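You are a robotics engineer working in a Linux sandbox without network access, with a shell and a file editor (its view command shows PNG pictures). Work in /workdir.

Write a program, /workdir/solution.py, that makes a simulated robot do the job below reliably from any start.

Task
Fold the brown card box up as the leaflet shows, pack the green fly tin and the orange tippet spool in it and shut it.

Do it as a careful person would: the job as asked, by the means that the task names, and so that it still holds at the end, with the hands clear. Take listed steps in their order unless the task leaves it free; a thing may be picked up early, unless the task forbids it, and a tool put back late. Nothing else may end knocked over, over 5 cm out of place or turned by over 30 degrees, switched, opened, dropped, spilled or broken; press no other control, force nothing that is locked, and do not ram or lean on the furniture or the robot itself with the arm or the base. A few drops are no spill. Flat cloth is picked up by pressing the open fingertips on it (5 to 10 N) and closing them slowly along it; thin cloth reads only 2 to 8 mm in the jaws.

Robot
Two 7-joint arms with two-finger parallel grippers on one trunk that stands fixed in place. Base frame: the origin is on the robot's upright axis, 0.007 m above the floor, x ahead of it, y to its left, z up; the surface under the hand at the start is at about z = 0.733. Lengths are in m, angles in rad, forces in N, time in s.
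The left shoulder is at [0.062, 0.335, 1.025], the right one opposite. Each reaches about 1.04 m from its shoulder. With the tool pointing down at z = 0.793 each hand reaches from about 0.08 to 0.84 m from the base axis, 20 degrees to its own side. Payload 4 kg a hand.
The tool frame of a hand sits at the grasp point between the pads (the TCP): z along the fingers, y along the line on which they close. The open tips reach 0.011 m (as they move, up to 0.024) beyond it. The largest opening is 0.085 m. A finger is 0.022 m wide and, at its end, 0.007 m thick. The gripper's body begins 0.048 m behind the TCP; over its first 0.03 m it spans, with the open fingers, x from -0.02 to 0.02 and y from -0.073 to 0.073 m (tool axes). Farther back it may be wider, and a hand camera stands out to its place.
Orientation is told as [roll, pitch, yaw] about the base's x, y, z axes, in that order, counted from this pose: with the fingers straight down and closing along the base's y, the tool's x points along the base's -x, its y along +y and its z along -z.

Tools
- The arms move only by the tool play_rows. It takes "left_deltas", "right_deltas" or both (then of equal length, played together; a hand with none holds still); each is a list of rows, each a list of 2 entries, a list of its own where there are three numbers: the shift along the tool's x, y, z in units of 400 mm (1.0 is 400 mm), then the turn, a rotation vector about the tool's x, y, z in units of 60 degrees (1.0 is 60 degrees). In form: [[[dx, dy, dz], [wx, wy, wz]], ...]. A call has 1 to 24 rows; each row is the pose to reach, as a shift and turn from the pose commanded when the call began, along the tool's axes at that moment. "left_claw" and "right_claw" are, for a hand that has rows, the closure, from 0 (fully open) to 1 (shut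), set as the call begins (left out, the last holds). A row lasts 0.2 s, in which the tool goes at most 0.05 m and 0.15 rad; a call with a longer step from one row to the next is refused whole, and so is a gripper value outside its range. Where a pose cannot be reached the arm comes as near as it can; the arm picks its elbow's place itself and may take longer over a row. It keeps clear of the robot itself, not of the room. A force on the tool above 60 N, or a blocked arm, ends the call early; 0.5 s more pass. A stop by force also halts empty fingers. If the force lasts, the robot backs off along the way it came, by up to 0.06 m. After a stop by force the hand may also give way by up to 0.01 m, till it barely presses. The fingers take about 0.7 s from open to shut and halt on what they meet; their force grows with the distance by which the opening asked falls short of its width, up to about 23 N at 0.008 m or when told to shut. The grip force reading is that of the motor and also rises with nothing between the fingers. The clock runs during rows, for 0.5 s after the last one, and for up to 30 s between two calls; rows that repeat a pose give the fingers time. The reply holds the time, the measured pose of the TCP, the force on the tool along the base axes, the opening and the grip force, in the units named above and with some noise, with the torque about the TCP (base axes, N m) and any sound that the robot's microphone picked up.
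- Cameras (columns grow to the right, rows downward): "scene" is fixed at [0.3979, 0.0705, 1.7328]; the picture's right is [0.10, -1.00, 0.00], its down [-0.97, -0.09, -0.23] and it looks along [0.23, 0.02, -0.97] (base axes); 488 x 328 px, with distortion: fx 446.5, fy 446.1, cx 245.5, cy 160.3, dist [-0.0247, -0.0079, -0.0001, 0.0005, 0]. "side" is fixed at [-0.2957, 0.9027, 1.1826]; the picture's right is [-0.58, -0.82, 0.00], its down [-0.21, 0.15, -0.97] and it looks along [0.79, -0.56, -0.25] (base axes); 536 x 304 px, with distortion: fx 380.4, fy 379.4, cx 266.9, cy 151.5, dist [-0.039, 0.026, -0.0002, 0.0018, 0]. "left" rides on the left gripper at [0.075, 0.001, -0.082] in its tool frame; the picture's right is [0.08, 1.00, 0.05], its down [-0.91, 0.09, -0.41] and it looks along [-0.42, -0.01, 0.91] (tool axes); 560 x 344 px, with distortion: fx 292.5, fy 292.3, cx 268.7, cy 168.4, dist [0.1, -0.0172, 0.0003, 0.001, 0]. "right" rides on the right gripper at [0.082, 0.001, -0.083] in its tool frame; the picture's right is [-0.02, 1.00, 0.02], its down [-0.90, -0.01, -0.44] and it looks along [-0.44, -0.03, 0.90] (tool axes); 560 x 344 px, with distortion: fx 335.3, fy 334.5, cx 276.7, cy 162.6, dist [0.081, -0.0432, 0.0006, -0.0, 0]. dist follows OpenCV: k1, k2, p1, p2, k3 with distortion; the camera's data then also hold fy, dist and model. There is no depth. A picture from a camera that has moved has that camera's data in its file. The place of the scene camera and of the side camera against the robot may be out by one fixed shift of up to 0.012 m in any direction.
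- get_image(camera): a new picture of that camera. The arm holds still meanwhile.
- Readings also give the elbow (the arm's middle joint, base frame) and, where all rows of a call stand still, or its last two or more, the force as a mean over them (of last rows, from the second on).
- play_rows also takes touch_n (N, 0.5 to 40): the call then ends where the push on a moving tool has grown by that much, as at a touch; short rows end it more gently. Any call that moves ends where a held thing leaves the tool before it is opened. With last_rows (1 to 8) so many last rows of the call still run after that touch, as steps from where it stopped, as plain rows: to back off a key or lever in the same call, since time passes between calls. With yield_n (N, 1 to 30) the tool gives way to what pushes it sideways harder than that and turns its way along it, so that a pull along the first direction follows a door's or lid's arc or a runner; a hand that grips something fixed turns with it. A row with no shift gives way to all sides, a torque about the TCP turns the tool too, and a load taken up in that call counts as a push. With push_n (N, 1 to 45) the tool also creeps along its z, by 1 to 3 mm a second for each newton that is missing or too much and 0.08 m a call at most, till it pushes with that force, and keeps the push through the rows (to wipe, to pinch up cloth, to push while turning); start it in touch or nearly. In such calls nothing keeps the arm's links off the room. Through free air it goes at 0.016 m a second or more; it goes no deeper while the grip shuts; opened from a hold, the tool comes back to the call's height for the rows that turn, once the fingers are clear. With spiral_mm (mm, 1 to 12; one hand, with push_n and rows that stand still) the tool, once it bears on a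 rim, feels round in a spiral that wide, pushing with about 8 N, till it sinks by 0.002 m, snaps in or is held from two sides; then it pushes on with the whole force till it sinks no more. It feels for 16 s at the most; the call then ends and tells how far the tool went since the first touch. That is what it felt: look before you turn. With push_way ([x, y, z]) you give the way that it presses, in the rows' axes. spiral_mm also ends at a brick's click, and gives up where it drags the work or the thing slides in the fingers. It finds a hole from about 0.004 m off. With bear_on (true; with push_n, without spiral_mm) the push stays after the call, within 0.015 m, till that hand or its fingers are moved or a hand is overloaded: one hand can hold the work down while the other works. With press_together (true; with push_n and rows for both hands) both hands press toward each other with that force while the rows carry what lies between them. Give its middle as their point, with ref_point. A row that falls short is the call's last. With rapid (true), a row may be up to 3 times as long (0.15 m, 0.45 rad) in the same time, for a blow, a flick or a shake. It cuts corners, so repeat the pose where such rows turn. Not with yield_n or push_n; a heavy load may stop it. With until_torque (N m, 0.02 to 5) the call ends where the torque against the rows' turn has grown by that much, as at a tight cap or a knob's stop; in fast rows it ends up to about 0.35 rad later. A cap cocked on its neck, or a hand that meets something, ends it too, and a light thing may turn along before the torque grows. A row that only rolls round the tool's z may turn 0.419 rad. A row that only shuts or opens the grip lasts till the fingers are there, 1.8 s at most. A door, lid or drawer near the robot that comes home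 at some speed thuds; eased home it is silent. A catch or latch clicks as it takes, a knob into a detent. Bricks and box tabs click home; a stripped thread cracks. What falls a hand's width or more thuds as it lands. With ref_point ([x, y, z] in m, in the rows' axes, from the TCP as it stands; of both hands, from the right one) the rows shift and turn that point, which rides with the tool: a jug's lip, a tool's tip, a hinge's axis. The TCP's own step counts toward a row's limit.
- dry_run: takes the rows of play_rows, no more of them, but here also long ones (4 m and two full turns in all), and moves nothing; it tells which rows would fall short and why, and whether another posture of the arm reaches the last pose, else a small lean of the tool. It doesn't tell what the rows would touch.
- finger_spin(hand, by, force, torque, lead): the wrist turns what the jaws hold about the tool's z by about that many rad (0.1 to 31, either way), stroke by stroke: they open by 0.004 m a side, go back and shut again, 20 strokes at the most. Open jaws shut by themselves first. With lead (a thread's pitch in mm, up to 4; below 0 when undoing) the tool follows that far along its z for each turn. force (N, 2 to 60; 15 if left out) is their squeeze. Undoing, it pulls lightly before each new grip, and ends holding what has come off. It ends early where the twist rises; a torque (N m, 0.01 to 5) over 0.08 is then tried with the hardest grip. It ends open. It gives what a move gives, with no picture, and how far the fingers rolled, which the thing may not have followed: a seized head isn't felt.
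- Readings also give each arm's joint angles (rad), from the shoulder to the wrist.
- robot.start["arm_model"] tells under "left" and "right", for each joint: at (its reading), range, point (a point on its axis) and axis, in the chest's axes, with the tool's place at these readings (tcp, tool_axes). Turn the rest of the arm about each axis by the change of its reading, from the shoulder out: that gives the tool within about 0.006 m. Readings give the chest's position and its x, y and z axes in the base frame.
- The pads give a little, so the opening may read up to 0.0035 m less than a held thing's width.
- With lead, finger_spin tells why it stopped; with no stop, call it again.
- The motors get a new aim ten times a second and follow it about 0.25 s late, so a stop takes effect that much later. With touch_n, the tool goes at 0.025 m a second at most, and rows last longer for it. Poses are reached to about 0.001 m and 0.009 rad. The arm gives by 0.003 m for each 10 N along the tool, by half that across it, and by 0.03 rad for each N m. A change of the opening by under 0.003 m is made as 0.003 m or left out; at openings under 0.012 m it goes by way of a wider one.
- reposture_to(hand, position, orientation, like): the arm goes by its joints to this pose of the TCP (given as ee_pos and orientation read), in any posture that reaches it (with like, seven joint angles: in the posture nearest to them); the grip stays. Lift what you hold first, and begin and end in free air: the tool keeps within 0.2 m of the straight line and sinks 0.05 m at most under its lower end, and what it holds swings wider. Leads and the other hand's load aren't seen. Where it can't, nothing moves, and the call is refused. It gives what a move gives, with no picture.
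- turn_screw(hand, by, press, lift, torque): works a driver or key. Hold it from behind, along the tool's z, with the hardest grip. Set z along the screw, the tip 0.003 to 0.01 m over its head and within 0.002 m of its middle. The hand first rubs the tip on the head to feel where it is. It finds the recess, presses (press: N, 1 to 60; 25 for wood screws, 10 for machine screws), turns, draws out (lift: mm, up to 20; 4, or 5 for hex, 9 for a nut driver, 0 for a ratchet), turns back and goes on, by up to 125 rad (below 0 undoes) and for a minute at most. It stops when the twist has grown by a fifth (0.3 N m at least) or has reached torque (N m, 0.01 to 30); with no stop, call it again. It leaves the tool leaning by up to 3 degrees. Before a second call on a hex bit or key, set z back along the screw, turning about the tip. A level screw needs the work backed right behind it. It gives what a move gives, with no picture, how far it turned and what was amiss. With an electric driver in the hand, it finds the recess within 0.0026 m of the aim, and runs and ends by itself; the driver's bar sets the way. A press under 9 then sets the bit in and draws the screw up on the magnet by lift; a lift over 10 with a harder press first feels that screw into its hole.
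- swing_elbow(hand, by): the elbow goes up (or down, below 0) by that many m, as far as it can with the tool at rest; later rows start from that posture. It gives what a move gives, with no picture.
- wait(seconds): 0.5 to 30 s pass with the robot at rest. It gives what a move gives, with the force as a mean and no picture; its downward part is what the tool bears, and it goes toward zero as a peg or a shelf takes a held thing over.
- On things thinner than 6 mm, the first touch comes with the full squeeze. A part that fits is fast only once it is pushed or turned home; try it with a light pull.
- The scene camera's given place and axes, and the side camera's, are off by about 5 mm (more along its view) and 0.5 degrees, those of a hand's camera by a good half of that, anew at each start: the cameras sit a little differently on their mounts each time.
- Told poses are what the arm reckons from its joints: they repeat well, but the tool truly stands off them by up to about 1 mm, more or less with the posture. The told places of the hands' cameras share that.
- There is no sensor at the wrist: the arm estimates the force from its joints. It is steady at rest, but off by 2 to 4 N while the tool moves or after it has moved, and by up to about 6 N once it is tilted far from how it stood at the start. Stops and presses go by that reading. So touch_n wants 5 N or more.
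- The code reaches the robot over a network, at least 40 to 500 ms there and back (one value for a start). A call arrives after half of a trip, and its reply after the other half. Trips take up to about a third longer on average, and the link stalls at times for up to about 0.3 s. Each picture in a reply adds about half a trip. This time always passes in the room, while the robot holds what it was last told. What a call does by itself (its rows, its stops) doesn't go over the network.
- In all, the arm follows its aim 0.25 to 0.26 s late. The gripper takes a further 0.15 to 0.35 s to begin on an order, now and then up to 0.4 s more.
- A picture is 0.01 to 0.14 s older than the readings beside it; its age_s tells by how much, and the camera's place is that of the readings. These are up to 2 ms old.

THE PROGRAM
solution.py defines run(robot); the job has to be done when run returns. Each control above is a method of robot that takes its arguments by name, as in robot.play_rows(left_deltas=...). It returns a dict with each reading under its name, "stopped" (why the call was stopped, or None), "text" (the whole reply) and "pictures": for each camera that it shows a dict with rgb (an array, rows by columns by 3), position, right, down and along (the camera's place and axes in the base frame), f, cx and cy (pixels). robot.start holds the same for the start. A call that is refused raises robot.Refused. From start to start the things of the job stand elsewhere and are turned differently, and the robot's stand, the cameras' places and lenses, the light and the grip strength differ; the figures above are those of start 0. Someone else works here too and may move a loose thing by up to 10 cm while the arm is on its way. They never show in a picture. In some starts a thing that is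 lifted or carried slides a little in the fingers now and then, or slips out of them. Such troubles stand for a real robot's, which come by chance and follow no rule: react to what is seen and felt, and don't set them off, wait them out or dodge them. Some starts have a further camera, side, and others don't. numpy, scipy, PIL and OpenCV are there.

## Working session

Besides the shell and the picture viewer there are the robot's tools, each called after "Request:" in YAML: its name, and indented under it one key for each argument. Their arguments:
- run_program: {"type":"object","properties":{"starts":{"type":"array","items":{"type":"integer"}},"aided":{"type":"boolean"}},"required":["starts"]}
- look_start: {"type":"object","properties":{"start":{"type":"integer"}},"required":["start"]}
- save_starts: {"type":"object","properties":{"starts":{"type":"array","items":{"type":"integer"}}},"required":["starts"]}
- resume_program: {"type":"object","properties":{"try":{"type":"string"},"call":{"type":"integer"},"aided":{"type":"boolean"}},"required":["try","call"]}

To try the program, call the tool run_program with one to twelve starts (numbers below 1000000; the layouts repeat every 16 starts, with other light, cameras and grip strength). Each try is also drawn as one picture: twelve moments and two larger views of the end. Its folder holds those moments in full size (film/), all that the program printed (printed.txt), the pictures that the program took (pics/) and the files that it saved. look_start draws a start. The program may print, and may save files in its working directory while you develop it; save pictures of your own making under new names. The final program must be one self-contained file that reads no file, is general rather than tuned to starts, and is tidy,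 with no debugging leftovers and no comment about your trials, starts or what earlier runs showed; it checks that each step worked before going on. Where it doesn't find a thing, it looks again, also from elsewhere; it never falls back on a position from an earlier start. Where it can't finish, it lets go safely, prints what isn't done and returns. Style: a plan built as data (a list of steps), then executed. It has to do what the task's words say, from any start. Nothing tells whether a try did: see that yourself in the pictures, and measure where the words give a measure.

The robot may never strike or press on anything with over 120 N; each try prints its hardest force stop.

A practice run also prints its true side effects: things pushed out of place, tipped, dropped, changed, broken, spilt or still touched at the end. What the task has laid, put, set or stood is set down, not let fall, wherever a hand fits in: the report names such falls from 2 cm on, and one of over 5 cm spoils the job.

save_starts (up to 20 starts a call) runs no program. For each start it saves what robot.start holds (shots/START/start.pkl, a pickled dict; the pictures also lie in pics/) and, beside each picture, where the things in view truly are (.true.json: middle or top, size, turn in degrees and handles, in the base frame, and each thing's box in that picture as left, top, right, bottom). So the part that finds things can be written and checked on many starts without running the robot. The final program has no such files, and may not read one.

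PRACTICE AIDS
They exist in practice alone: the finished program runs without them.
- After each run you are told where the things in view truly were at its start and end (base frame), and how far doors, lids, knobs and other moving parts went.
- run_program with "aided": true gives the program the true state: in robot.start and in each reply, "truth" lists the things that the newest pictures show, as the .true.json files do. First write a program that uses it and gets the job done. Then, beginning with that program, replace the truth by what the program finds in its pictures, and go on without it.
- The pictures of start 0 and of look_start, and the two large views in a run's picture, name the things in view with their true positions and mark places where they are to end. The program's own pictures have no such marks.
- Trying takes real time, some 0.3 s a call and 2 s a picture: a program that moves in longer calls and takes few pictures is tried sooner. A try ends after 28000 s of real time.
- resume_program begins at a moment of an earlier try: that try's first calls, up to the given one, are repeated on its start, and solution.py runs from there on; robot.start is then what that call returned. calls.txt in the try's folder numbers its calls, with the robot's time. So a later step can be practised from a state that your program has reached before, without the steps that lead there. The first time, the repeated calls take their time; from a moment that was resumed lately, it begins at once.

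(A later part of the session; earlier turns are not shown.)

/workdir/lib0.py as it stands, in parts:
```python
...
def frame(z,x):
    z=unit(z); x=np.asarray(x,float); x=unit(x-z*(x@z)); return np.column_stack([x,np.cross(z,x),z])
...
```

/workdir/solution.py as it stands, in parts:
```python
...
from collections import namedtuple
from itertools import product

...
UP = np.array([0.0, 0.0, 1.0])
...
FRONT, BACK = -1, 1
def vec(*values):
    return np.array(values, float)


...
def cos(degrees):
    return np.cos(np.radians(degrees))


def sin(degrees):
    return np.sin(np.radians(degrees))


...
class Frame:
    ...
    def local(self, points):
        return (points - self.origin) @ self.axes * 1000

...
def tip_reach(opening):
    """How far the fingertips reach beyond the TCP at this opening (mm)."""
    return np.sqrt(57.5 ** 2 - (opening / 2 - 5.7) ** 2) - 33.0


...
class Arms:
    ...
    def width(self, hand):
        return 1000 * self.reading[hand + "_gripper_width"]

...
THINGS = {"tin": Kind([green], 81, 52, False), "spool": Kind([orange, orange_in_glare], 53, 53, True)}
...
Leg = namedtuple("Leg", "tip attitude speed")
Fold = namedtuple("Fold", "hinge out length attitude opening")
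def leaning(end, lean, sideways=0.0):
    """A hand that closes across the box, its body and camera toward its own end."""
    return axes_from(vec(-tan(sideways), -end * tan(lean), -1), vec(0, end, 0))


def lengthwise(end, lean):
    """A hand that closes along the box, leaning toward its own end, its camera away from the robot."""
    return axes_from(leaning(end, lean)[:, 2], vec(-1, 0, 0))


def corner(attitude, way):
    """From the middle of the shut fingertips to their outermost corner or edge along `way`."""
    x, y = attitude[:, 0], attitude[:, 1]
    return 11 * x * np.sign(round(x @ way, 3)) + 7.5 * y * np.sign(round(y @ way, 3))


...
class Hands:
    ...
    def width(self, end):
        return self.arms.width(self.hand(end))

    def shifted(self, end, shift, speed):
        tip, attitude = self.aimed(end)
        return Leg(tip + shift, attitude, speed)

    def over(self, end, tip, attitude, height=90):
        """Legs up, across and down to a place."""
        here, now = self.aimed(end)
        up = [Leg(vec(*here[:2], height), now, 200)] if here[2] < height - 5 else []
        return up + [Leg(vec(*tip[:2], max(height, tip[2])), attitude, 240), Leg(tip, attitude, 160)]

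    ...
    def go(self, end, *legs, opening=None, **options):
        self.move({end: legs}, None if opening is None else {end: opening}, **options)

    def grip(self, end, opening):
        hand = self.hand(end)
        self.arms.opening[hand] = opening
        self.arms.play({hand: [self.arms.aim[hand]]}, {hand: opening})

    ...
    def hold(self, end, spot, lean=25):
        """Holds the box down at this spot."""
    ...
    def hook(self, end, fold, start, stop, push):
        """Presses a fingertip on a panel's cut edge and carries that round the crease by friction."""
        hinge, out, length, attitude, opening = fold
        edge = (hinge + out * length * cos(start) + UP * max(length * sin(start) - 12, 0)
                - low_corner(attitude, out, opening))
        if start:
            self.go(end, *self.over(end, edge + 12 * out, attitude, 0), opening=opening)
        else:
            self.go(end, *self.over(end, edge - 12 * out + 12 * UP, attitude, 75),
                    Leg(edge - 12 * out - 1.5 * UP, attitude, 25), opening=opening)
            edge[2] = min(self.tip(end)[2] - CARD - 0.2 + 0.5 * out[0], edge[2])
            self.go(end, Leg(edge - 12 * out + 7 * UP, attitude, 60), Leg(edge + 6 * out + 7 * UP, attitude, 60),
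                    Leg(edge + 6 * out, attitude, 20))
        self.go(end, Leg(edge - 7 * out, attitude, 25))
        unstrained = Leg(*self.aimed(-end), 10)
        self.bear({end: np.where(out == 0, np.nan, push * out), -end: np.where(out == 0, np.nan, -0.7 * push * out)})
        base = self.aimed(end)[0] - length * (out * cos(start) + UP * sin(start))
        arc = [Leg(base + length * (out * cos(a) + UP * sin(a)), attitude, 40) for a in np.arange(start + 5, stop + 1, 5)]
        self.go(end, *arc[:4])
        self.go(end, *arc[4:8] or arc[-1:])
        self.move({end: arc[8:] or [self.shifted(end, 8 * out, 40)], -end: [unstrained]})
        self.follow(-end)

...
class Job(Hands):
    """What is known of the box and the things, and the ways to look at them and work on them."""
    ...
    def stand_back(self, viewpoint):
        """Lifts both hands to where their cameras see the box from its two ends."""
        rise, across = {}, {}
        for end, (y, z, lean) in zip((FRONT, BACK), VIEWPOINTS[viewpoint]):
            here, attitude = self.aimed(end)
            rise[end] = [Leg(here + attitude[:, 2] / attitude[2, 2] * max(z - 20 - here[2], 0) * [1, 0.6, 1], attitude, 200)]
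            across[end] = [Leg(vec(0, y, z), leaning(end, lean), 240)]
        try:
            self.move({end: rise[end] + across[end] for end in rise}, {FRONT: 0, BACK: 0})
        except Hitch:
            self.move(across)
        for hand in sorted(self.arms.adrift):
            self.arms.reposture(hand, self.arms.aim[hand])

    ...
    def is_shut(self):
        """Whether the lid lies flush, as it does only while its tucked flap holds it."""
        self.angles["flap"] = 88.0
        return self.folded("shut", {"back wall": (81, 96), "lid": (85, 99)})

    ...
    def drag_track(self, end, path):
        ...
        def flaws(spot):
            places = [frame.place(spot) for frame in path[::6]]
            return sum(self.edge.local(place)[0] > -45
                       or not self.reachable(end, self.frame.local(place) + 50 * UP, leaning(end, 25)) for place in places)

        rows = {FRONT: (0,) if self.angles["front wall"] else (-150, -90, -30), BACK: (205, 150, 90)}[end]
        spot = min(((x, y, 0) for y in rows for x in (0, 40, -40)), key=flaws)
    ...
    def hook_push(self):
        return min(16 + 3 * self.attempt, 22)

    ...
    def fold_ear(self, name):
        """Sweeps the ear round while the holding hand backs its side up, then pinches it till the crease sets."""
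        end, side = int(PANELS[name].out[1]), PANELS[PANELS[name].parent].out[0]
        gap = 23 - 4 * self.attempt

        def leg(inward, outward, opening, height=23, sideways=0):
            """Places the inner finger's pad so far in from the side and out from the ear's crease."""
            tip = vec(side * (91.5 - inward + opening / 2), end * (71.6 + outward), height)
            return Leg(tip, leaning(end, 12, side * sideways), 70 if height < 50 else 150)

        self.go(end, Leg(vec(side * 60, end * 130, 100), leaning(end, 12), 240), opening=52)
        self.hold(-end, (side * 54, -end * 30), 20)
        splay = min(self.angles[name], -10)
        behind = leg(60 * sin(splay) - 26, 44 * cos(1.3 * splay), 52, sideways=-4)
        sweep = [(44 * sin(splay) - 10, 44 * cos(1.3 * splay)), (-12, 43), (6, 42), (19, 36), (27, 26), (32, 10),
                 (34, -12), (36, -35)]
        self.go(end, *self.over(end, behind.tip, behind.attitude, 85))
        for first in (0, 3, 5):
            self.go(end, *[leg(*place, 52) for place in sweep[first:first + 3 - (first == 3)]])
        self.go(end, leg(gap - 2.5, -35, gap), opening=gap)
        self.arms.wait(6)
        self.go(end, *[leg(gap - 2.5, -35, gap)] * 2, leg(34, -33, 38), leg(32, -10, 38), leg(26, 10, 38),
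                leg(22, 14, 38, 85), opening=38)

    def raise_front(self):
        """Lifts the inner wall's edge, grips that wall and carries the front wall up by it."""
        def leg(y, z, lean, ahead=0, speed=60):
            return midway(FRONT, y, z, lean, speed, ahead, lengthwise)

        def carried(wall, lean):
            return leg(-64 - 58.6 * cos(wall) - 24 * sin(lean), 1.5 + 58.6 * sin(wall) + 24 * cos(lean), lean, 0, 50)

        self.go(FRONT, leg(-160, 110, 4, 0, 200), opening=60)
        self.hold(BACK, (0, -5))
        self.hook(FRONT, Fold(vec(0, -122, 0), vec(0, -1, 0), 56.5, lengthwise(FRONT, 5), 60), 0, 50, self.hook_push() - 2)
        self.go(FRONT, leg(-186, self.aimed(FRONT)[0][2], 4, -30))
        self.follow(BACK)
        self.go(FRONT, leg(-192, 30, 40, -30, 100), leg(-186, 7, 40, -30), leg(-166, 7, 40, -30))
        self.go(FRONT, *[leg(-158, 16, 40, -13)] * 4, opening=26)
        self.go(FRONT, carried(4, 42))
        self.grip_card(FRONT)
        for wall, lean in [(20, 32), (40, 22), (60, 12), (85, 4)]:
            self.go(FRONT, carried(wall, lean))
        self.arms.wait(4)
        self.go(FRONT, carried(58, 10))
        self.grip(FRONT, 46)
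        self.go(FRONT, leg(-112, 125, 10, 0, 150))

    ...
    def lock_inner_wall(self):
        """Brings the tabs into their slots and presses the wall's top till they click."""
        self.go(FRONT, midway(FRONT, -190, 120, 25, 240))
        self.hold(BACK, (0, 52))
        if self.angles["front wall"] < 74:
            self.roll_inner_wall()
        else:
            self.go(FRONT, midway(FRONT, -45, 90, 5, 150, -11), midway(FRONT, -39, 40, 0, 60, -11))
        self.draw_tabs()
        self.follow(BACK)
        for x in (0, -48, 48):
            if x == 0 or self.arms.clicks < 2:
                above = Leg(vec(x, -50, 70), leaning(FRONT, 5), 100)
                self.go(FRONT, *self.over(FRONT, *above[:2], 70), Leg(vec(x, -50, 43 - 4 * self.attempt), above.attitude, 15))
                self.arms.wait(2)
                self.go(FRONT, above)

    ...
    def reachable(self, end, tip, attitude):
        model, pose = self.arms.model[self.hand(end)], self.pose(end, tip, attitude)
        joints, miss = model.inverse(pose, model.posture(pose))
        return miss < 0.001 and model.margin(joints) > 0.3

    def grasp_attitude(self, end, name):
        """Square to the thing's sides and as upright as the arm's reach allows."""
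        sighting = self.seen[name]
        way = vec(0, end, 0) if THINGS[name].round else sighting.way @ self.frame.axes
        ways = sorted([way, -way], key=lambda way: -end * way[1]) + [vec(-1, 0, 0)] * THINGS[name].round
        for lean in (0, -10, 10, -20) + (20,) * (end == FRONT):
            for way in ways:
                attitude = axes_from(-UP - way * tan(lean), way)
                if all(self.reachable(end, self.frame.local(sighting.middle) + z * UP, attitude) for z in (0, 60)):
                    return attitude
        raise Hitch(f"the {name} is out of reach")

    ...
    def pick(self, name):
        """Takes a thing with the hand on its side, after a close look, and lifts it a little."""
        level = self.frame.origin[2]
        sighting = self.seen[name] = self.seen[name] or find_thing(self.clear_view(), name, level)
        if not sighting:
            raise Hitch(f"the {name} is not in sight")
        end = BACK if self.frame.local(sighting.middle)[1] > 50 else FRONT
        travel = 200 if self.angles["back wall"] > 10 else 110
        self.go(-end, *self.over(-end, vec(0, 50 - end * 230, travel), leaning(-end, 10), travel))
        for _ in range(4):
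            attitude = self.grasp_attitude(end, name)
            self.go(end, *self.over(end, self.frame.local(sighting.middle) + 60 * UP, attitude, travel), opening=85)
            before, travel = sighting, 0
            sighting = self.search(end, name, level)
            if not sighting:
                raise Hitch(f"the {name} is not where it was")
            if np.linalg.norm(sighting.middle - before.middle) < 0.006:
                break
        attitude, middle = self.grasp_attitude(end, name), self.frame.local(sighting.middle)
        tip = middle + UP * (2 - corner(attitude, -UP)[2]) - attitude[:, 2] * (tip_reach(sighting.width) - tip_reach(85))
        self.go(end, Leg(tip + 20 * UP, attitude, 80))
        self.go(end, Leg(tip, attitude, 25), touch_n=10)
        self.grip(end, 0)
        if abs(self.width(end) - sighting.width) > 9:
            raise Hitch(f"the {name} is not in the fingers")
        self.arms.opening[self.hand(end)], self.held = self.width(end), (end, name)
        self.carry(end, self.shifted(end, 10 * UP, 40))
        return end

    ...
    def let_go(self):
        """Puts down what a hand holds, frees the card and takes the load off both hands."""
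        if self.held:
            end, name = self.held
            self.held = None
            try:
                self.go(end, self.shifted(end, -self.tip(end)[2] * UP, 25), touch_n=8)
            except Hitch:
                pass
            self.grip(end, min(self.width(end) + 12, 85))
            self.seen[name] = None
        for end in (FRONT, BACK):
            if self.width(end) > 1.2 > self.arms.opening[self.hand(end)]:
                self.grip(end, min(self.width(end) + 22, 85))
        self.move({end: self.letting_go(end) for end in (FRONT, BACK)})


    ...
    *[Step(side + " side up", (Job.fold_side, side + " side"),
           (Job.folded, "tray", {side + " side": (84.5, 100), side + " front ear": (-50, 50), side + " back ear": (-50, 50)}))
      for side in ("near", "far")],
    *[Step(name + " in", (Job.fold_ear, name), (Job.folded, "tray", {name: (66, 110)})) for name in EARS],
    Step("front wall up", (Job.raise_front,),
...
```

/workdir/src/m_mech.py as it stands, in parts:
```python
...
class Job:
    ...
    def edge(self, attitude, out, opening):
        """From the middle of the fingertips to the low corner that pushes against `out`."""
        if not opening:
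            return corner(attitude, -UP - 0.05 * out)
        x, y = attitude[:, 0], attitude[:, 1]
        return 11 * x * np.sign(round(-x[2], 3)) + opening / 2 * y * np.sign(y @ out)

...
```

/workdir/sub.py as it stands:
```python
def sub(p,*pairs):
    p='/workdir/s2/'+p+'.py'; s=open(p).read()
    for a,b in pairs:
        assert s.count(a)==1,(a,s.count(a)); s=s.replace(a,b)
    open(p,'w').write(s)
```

```bash
cd /workdir && cat lint.py | head -30; python3 - <<'E'
from sub import sub
sub('f_hands',('''        arc = [Leg(base + length * (out * cos(a) + UP * sin(a)), attitude, 40) for a in np.arange(start + 5, stop + 1, 5)]
''','''        arc = [Leg(base + length * (out * cos(angle) + UP * sin(angle)), attitude, 40)
               for angle in np.arange(start + 5, stop + 1, 5)]
'''))
sub('g_job',('''            rise[end] = [Leg(here + attitude[:, 2] / attitude[2, 2] * max(z - 20 - here[2], 0) * [1, 0.6, 1], attitude, 200)]
''','''            retreat = attitude[:, 2] / attitude[2, 2] * [1, 0.6, 1]
            rise[end] = [Leg(here + retreat * max(z - 20 - here[2], 0), attitude, 200)]
'''),
('''            places = [frame.place(spot) for frame in path[::6]]
            return sum(self.edge.local(place)[0] > -45
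                       or not self.reachable(end, self.frame.local(place) + 50 * UP, leaning(end, 25)) for place in places)
''','''            return sum(self.edge.local(place)[0] > -45
                       or not self.reachable(end, self.frame.local(place) + 50 * UP, leaning(end, 25))
                       for place in (frame.place(spot) for frame in path[::6]))
'''),
('''        sweep = [(44 * sin(splay) - 10, 44 * cos(1.3 * splay)), (-12, 43), (6, 42), (19, 36), (27, 26), (32, 10),
                 (34, -12), (36, -35)]
''','''        strokes = [[(44 * sin(splay) - 10, 44 * cos(1.3 * splay)), (-12, 43), (6, 42)], [(19, 36), (27, 26)],
                   [(32, 10), (34, -12), (36, -35)]]
'''),
('''        for first in (0, 3, 5):
            self.go(end, *[leg(*place, 52) for place in sweep[first:first + 3 - (first == 3)]])
''','''        for stroke in strokes:
            self.go(end, *[leg(*place, 52) for place in stroke])
'''),
('''        self.go(FRONT, leg(-160, 110, 4, 0, 200), opening=60)
        self.hold(BACK, (0, -5))
        self.hook(FRONT, Fold(vec(0, -122, 0), vec(0, -1, 0), 56.5, lengthwise(FRONT, 5), 60), 0, 50, self.hook_push() - 2)
''','''        fold = Fold(vec(0, -122, 0), vec(0, -1, 0), 56.5, lengthwise(FRONT, 5), 60)
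        self.go(FRONT, leg(-160, 110, 4, 0, 200), opening=fold.opening)
        self.hold(BACK, (0, -5))
        self.hook(FRONT, fold, 0, 50, self.hook_push() - 2)
'''),
('''                above = Leg(vec(x, -50, 70), leaning(FRONT, 5), 100)
                self.go(FRONT, *self.over(FRONT, *above[:2], 70), Leg(vec(x, -50, 43 - 4 * self.attempt), above.attitude, 15))
''','''                above = Leg(vec(x, -50, 70), leaning(FRONT, 5), 100)
                press = Leg(vec(x, -50, 43 - 4 * self.attempt), above.attitude, 15)
                self.go(FRONT, *self.over(FRONT, above.tip, above.attitude, 70), press)
'''),
('''        tip = middle + UP * (2 - corner(attitude, -UP)[2]) - attitude[:, 2] * (tip_reach(sighting.width) - tip_reach(85))
''','''        advance = attitude[:, 2] * (tip_reach(sighting.width) - tip_reach(85))
        tip = middle + UP * (2 - corner(attitude, -UP)[2]) - advance
'''),
('''        if self.held:
            end, name = self.held
            self.held = None
            try:
                self.go(end, self.shifted(end, -self.tip(end)[2] * UP, 25), touch_n=8)
            except Hitch:
                pass
            self.grip(end, min(self.width(end) + 12, 85))
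            self.seen[name] = None
''','''        if self.held:
            end, name = self.held
            self.held = self.seen[name] = None
            if self.width(end) > 10:
                with suppress(Hitch):
                    self.go(end, self.shifted(end, -self.tip(end)[2] * UP, 25), touch_n=8)
                self.grip(end, min(self.width(end) + 12, 85))
'''),
('''{"back wall": (81, 96), "lid": (85, 99)}''','''{"back wall": (78, 98), "lid": (84, 100)}'''),
('''        way = vec(0, end, 0) if THINGS[name].round else sighting.way @ self.frame.axes
''','''        turn = (0, 40, -40)[self.attempt]
        way = vec(sin(turn), cos(turn), 0) if THINGS[name].round else sighting.way @ self.frame.axes
'''))
sub('a_geom',('from itertools import product','from contextlib import suppress\nfrom itertools import product'))
sub('h_plan',('''           (Job.folded, "tray", {side + " side": (84.5, 100), side + " front ear": (-50, 50), side + " back ear": (-50, 50)}))
''','''           (Job.folded, "tray",
            {side + " side": (84.5, 100), side + " front ear": (-50, 50), side + " back ear": (-50, 50)}))
'''))
E
sed -i 's/python3 lint.py -u/python3 lint.py solution.py -u/' F; ./F; ./B; python3 fake.py 0 2>&1 | tail -3
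```

```text
import ast,builtins,sys,dis,types
src=open(sys.argv[1] if len(sys.argv)>1 else 'solution.py').read(); code=compile(src,'s','exec'); tree=ast.parse(src)
G=set(dir(builtins)); used=set(); 
def walk(c):
    yield c
    for k in c.co_consts:
        if isinstance(k,types.CodeType): yield from walk(k)
for i in dis.get_instructions(code):
    if i.opname in('STORE_NAME','STORE_GLOBAL'): G.add(i.argval)
for c in walk(code):
    for i in dis.get_instructions(c):
        if i.opname in('LOAD_GLOBAL','LOAD_NAME'): used.add(i.argval)
        if (i.opname=='LOAD_GLOBAL' or i.opname=='LOAD_NAME' and c is code) and i.argval not in G: print('undefined',i.argval,'line',i.positions.lineno)
A={n.attr for n in ast.walk(tree) if isinstance(n,ast.Attribute) and isinstance(n.ctx,ast.Store)}|{n.name for n in ast.walk(tree) if isinstance(n,ast.FunctionDef)}
U={n.attr for n in ast.walk(tree) if isinstance(n,ast.Attribute) and isinstance(n.ctx,ast.Load)}
for n in ast.walk(tree):
    if isinstance(n,ast.Attribute) and ast.unparse(n.value) in('self','self.arms','Job','job') and n.attr not in A: print('no attr',n.attr,n.lineno)
if '-u' in sys.argv: print('unused',sorted((G-set(dir(builtins))|A)-used-U))
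unused ['across', 'at_wing', 'carried', 'cost', 'draw', 'flaws', 'leg', 'merit', 'misses', 'path_cost', 'place_cost', 'pushing', 'room', 'run', 'spanning', 'unpack', 'views_from']
-- 0 t=612 calls=315
```

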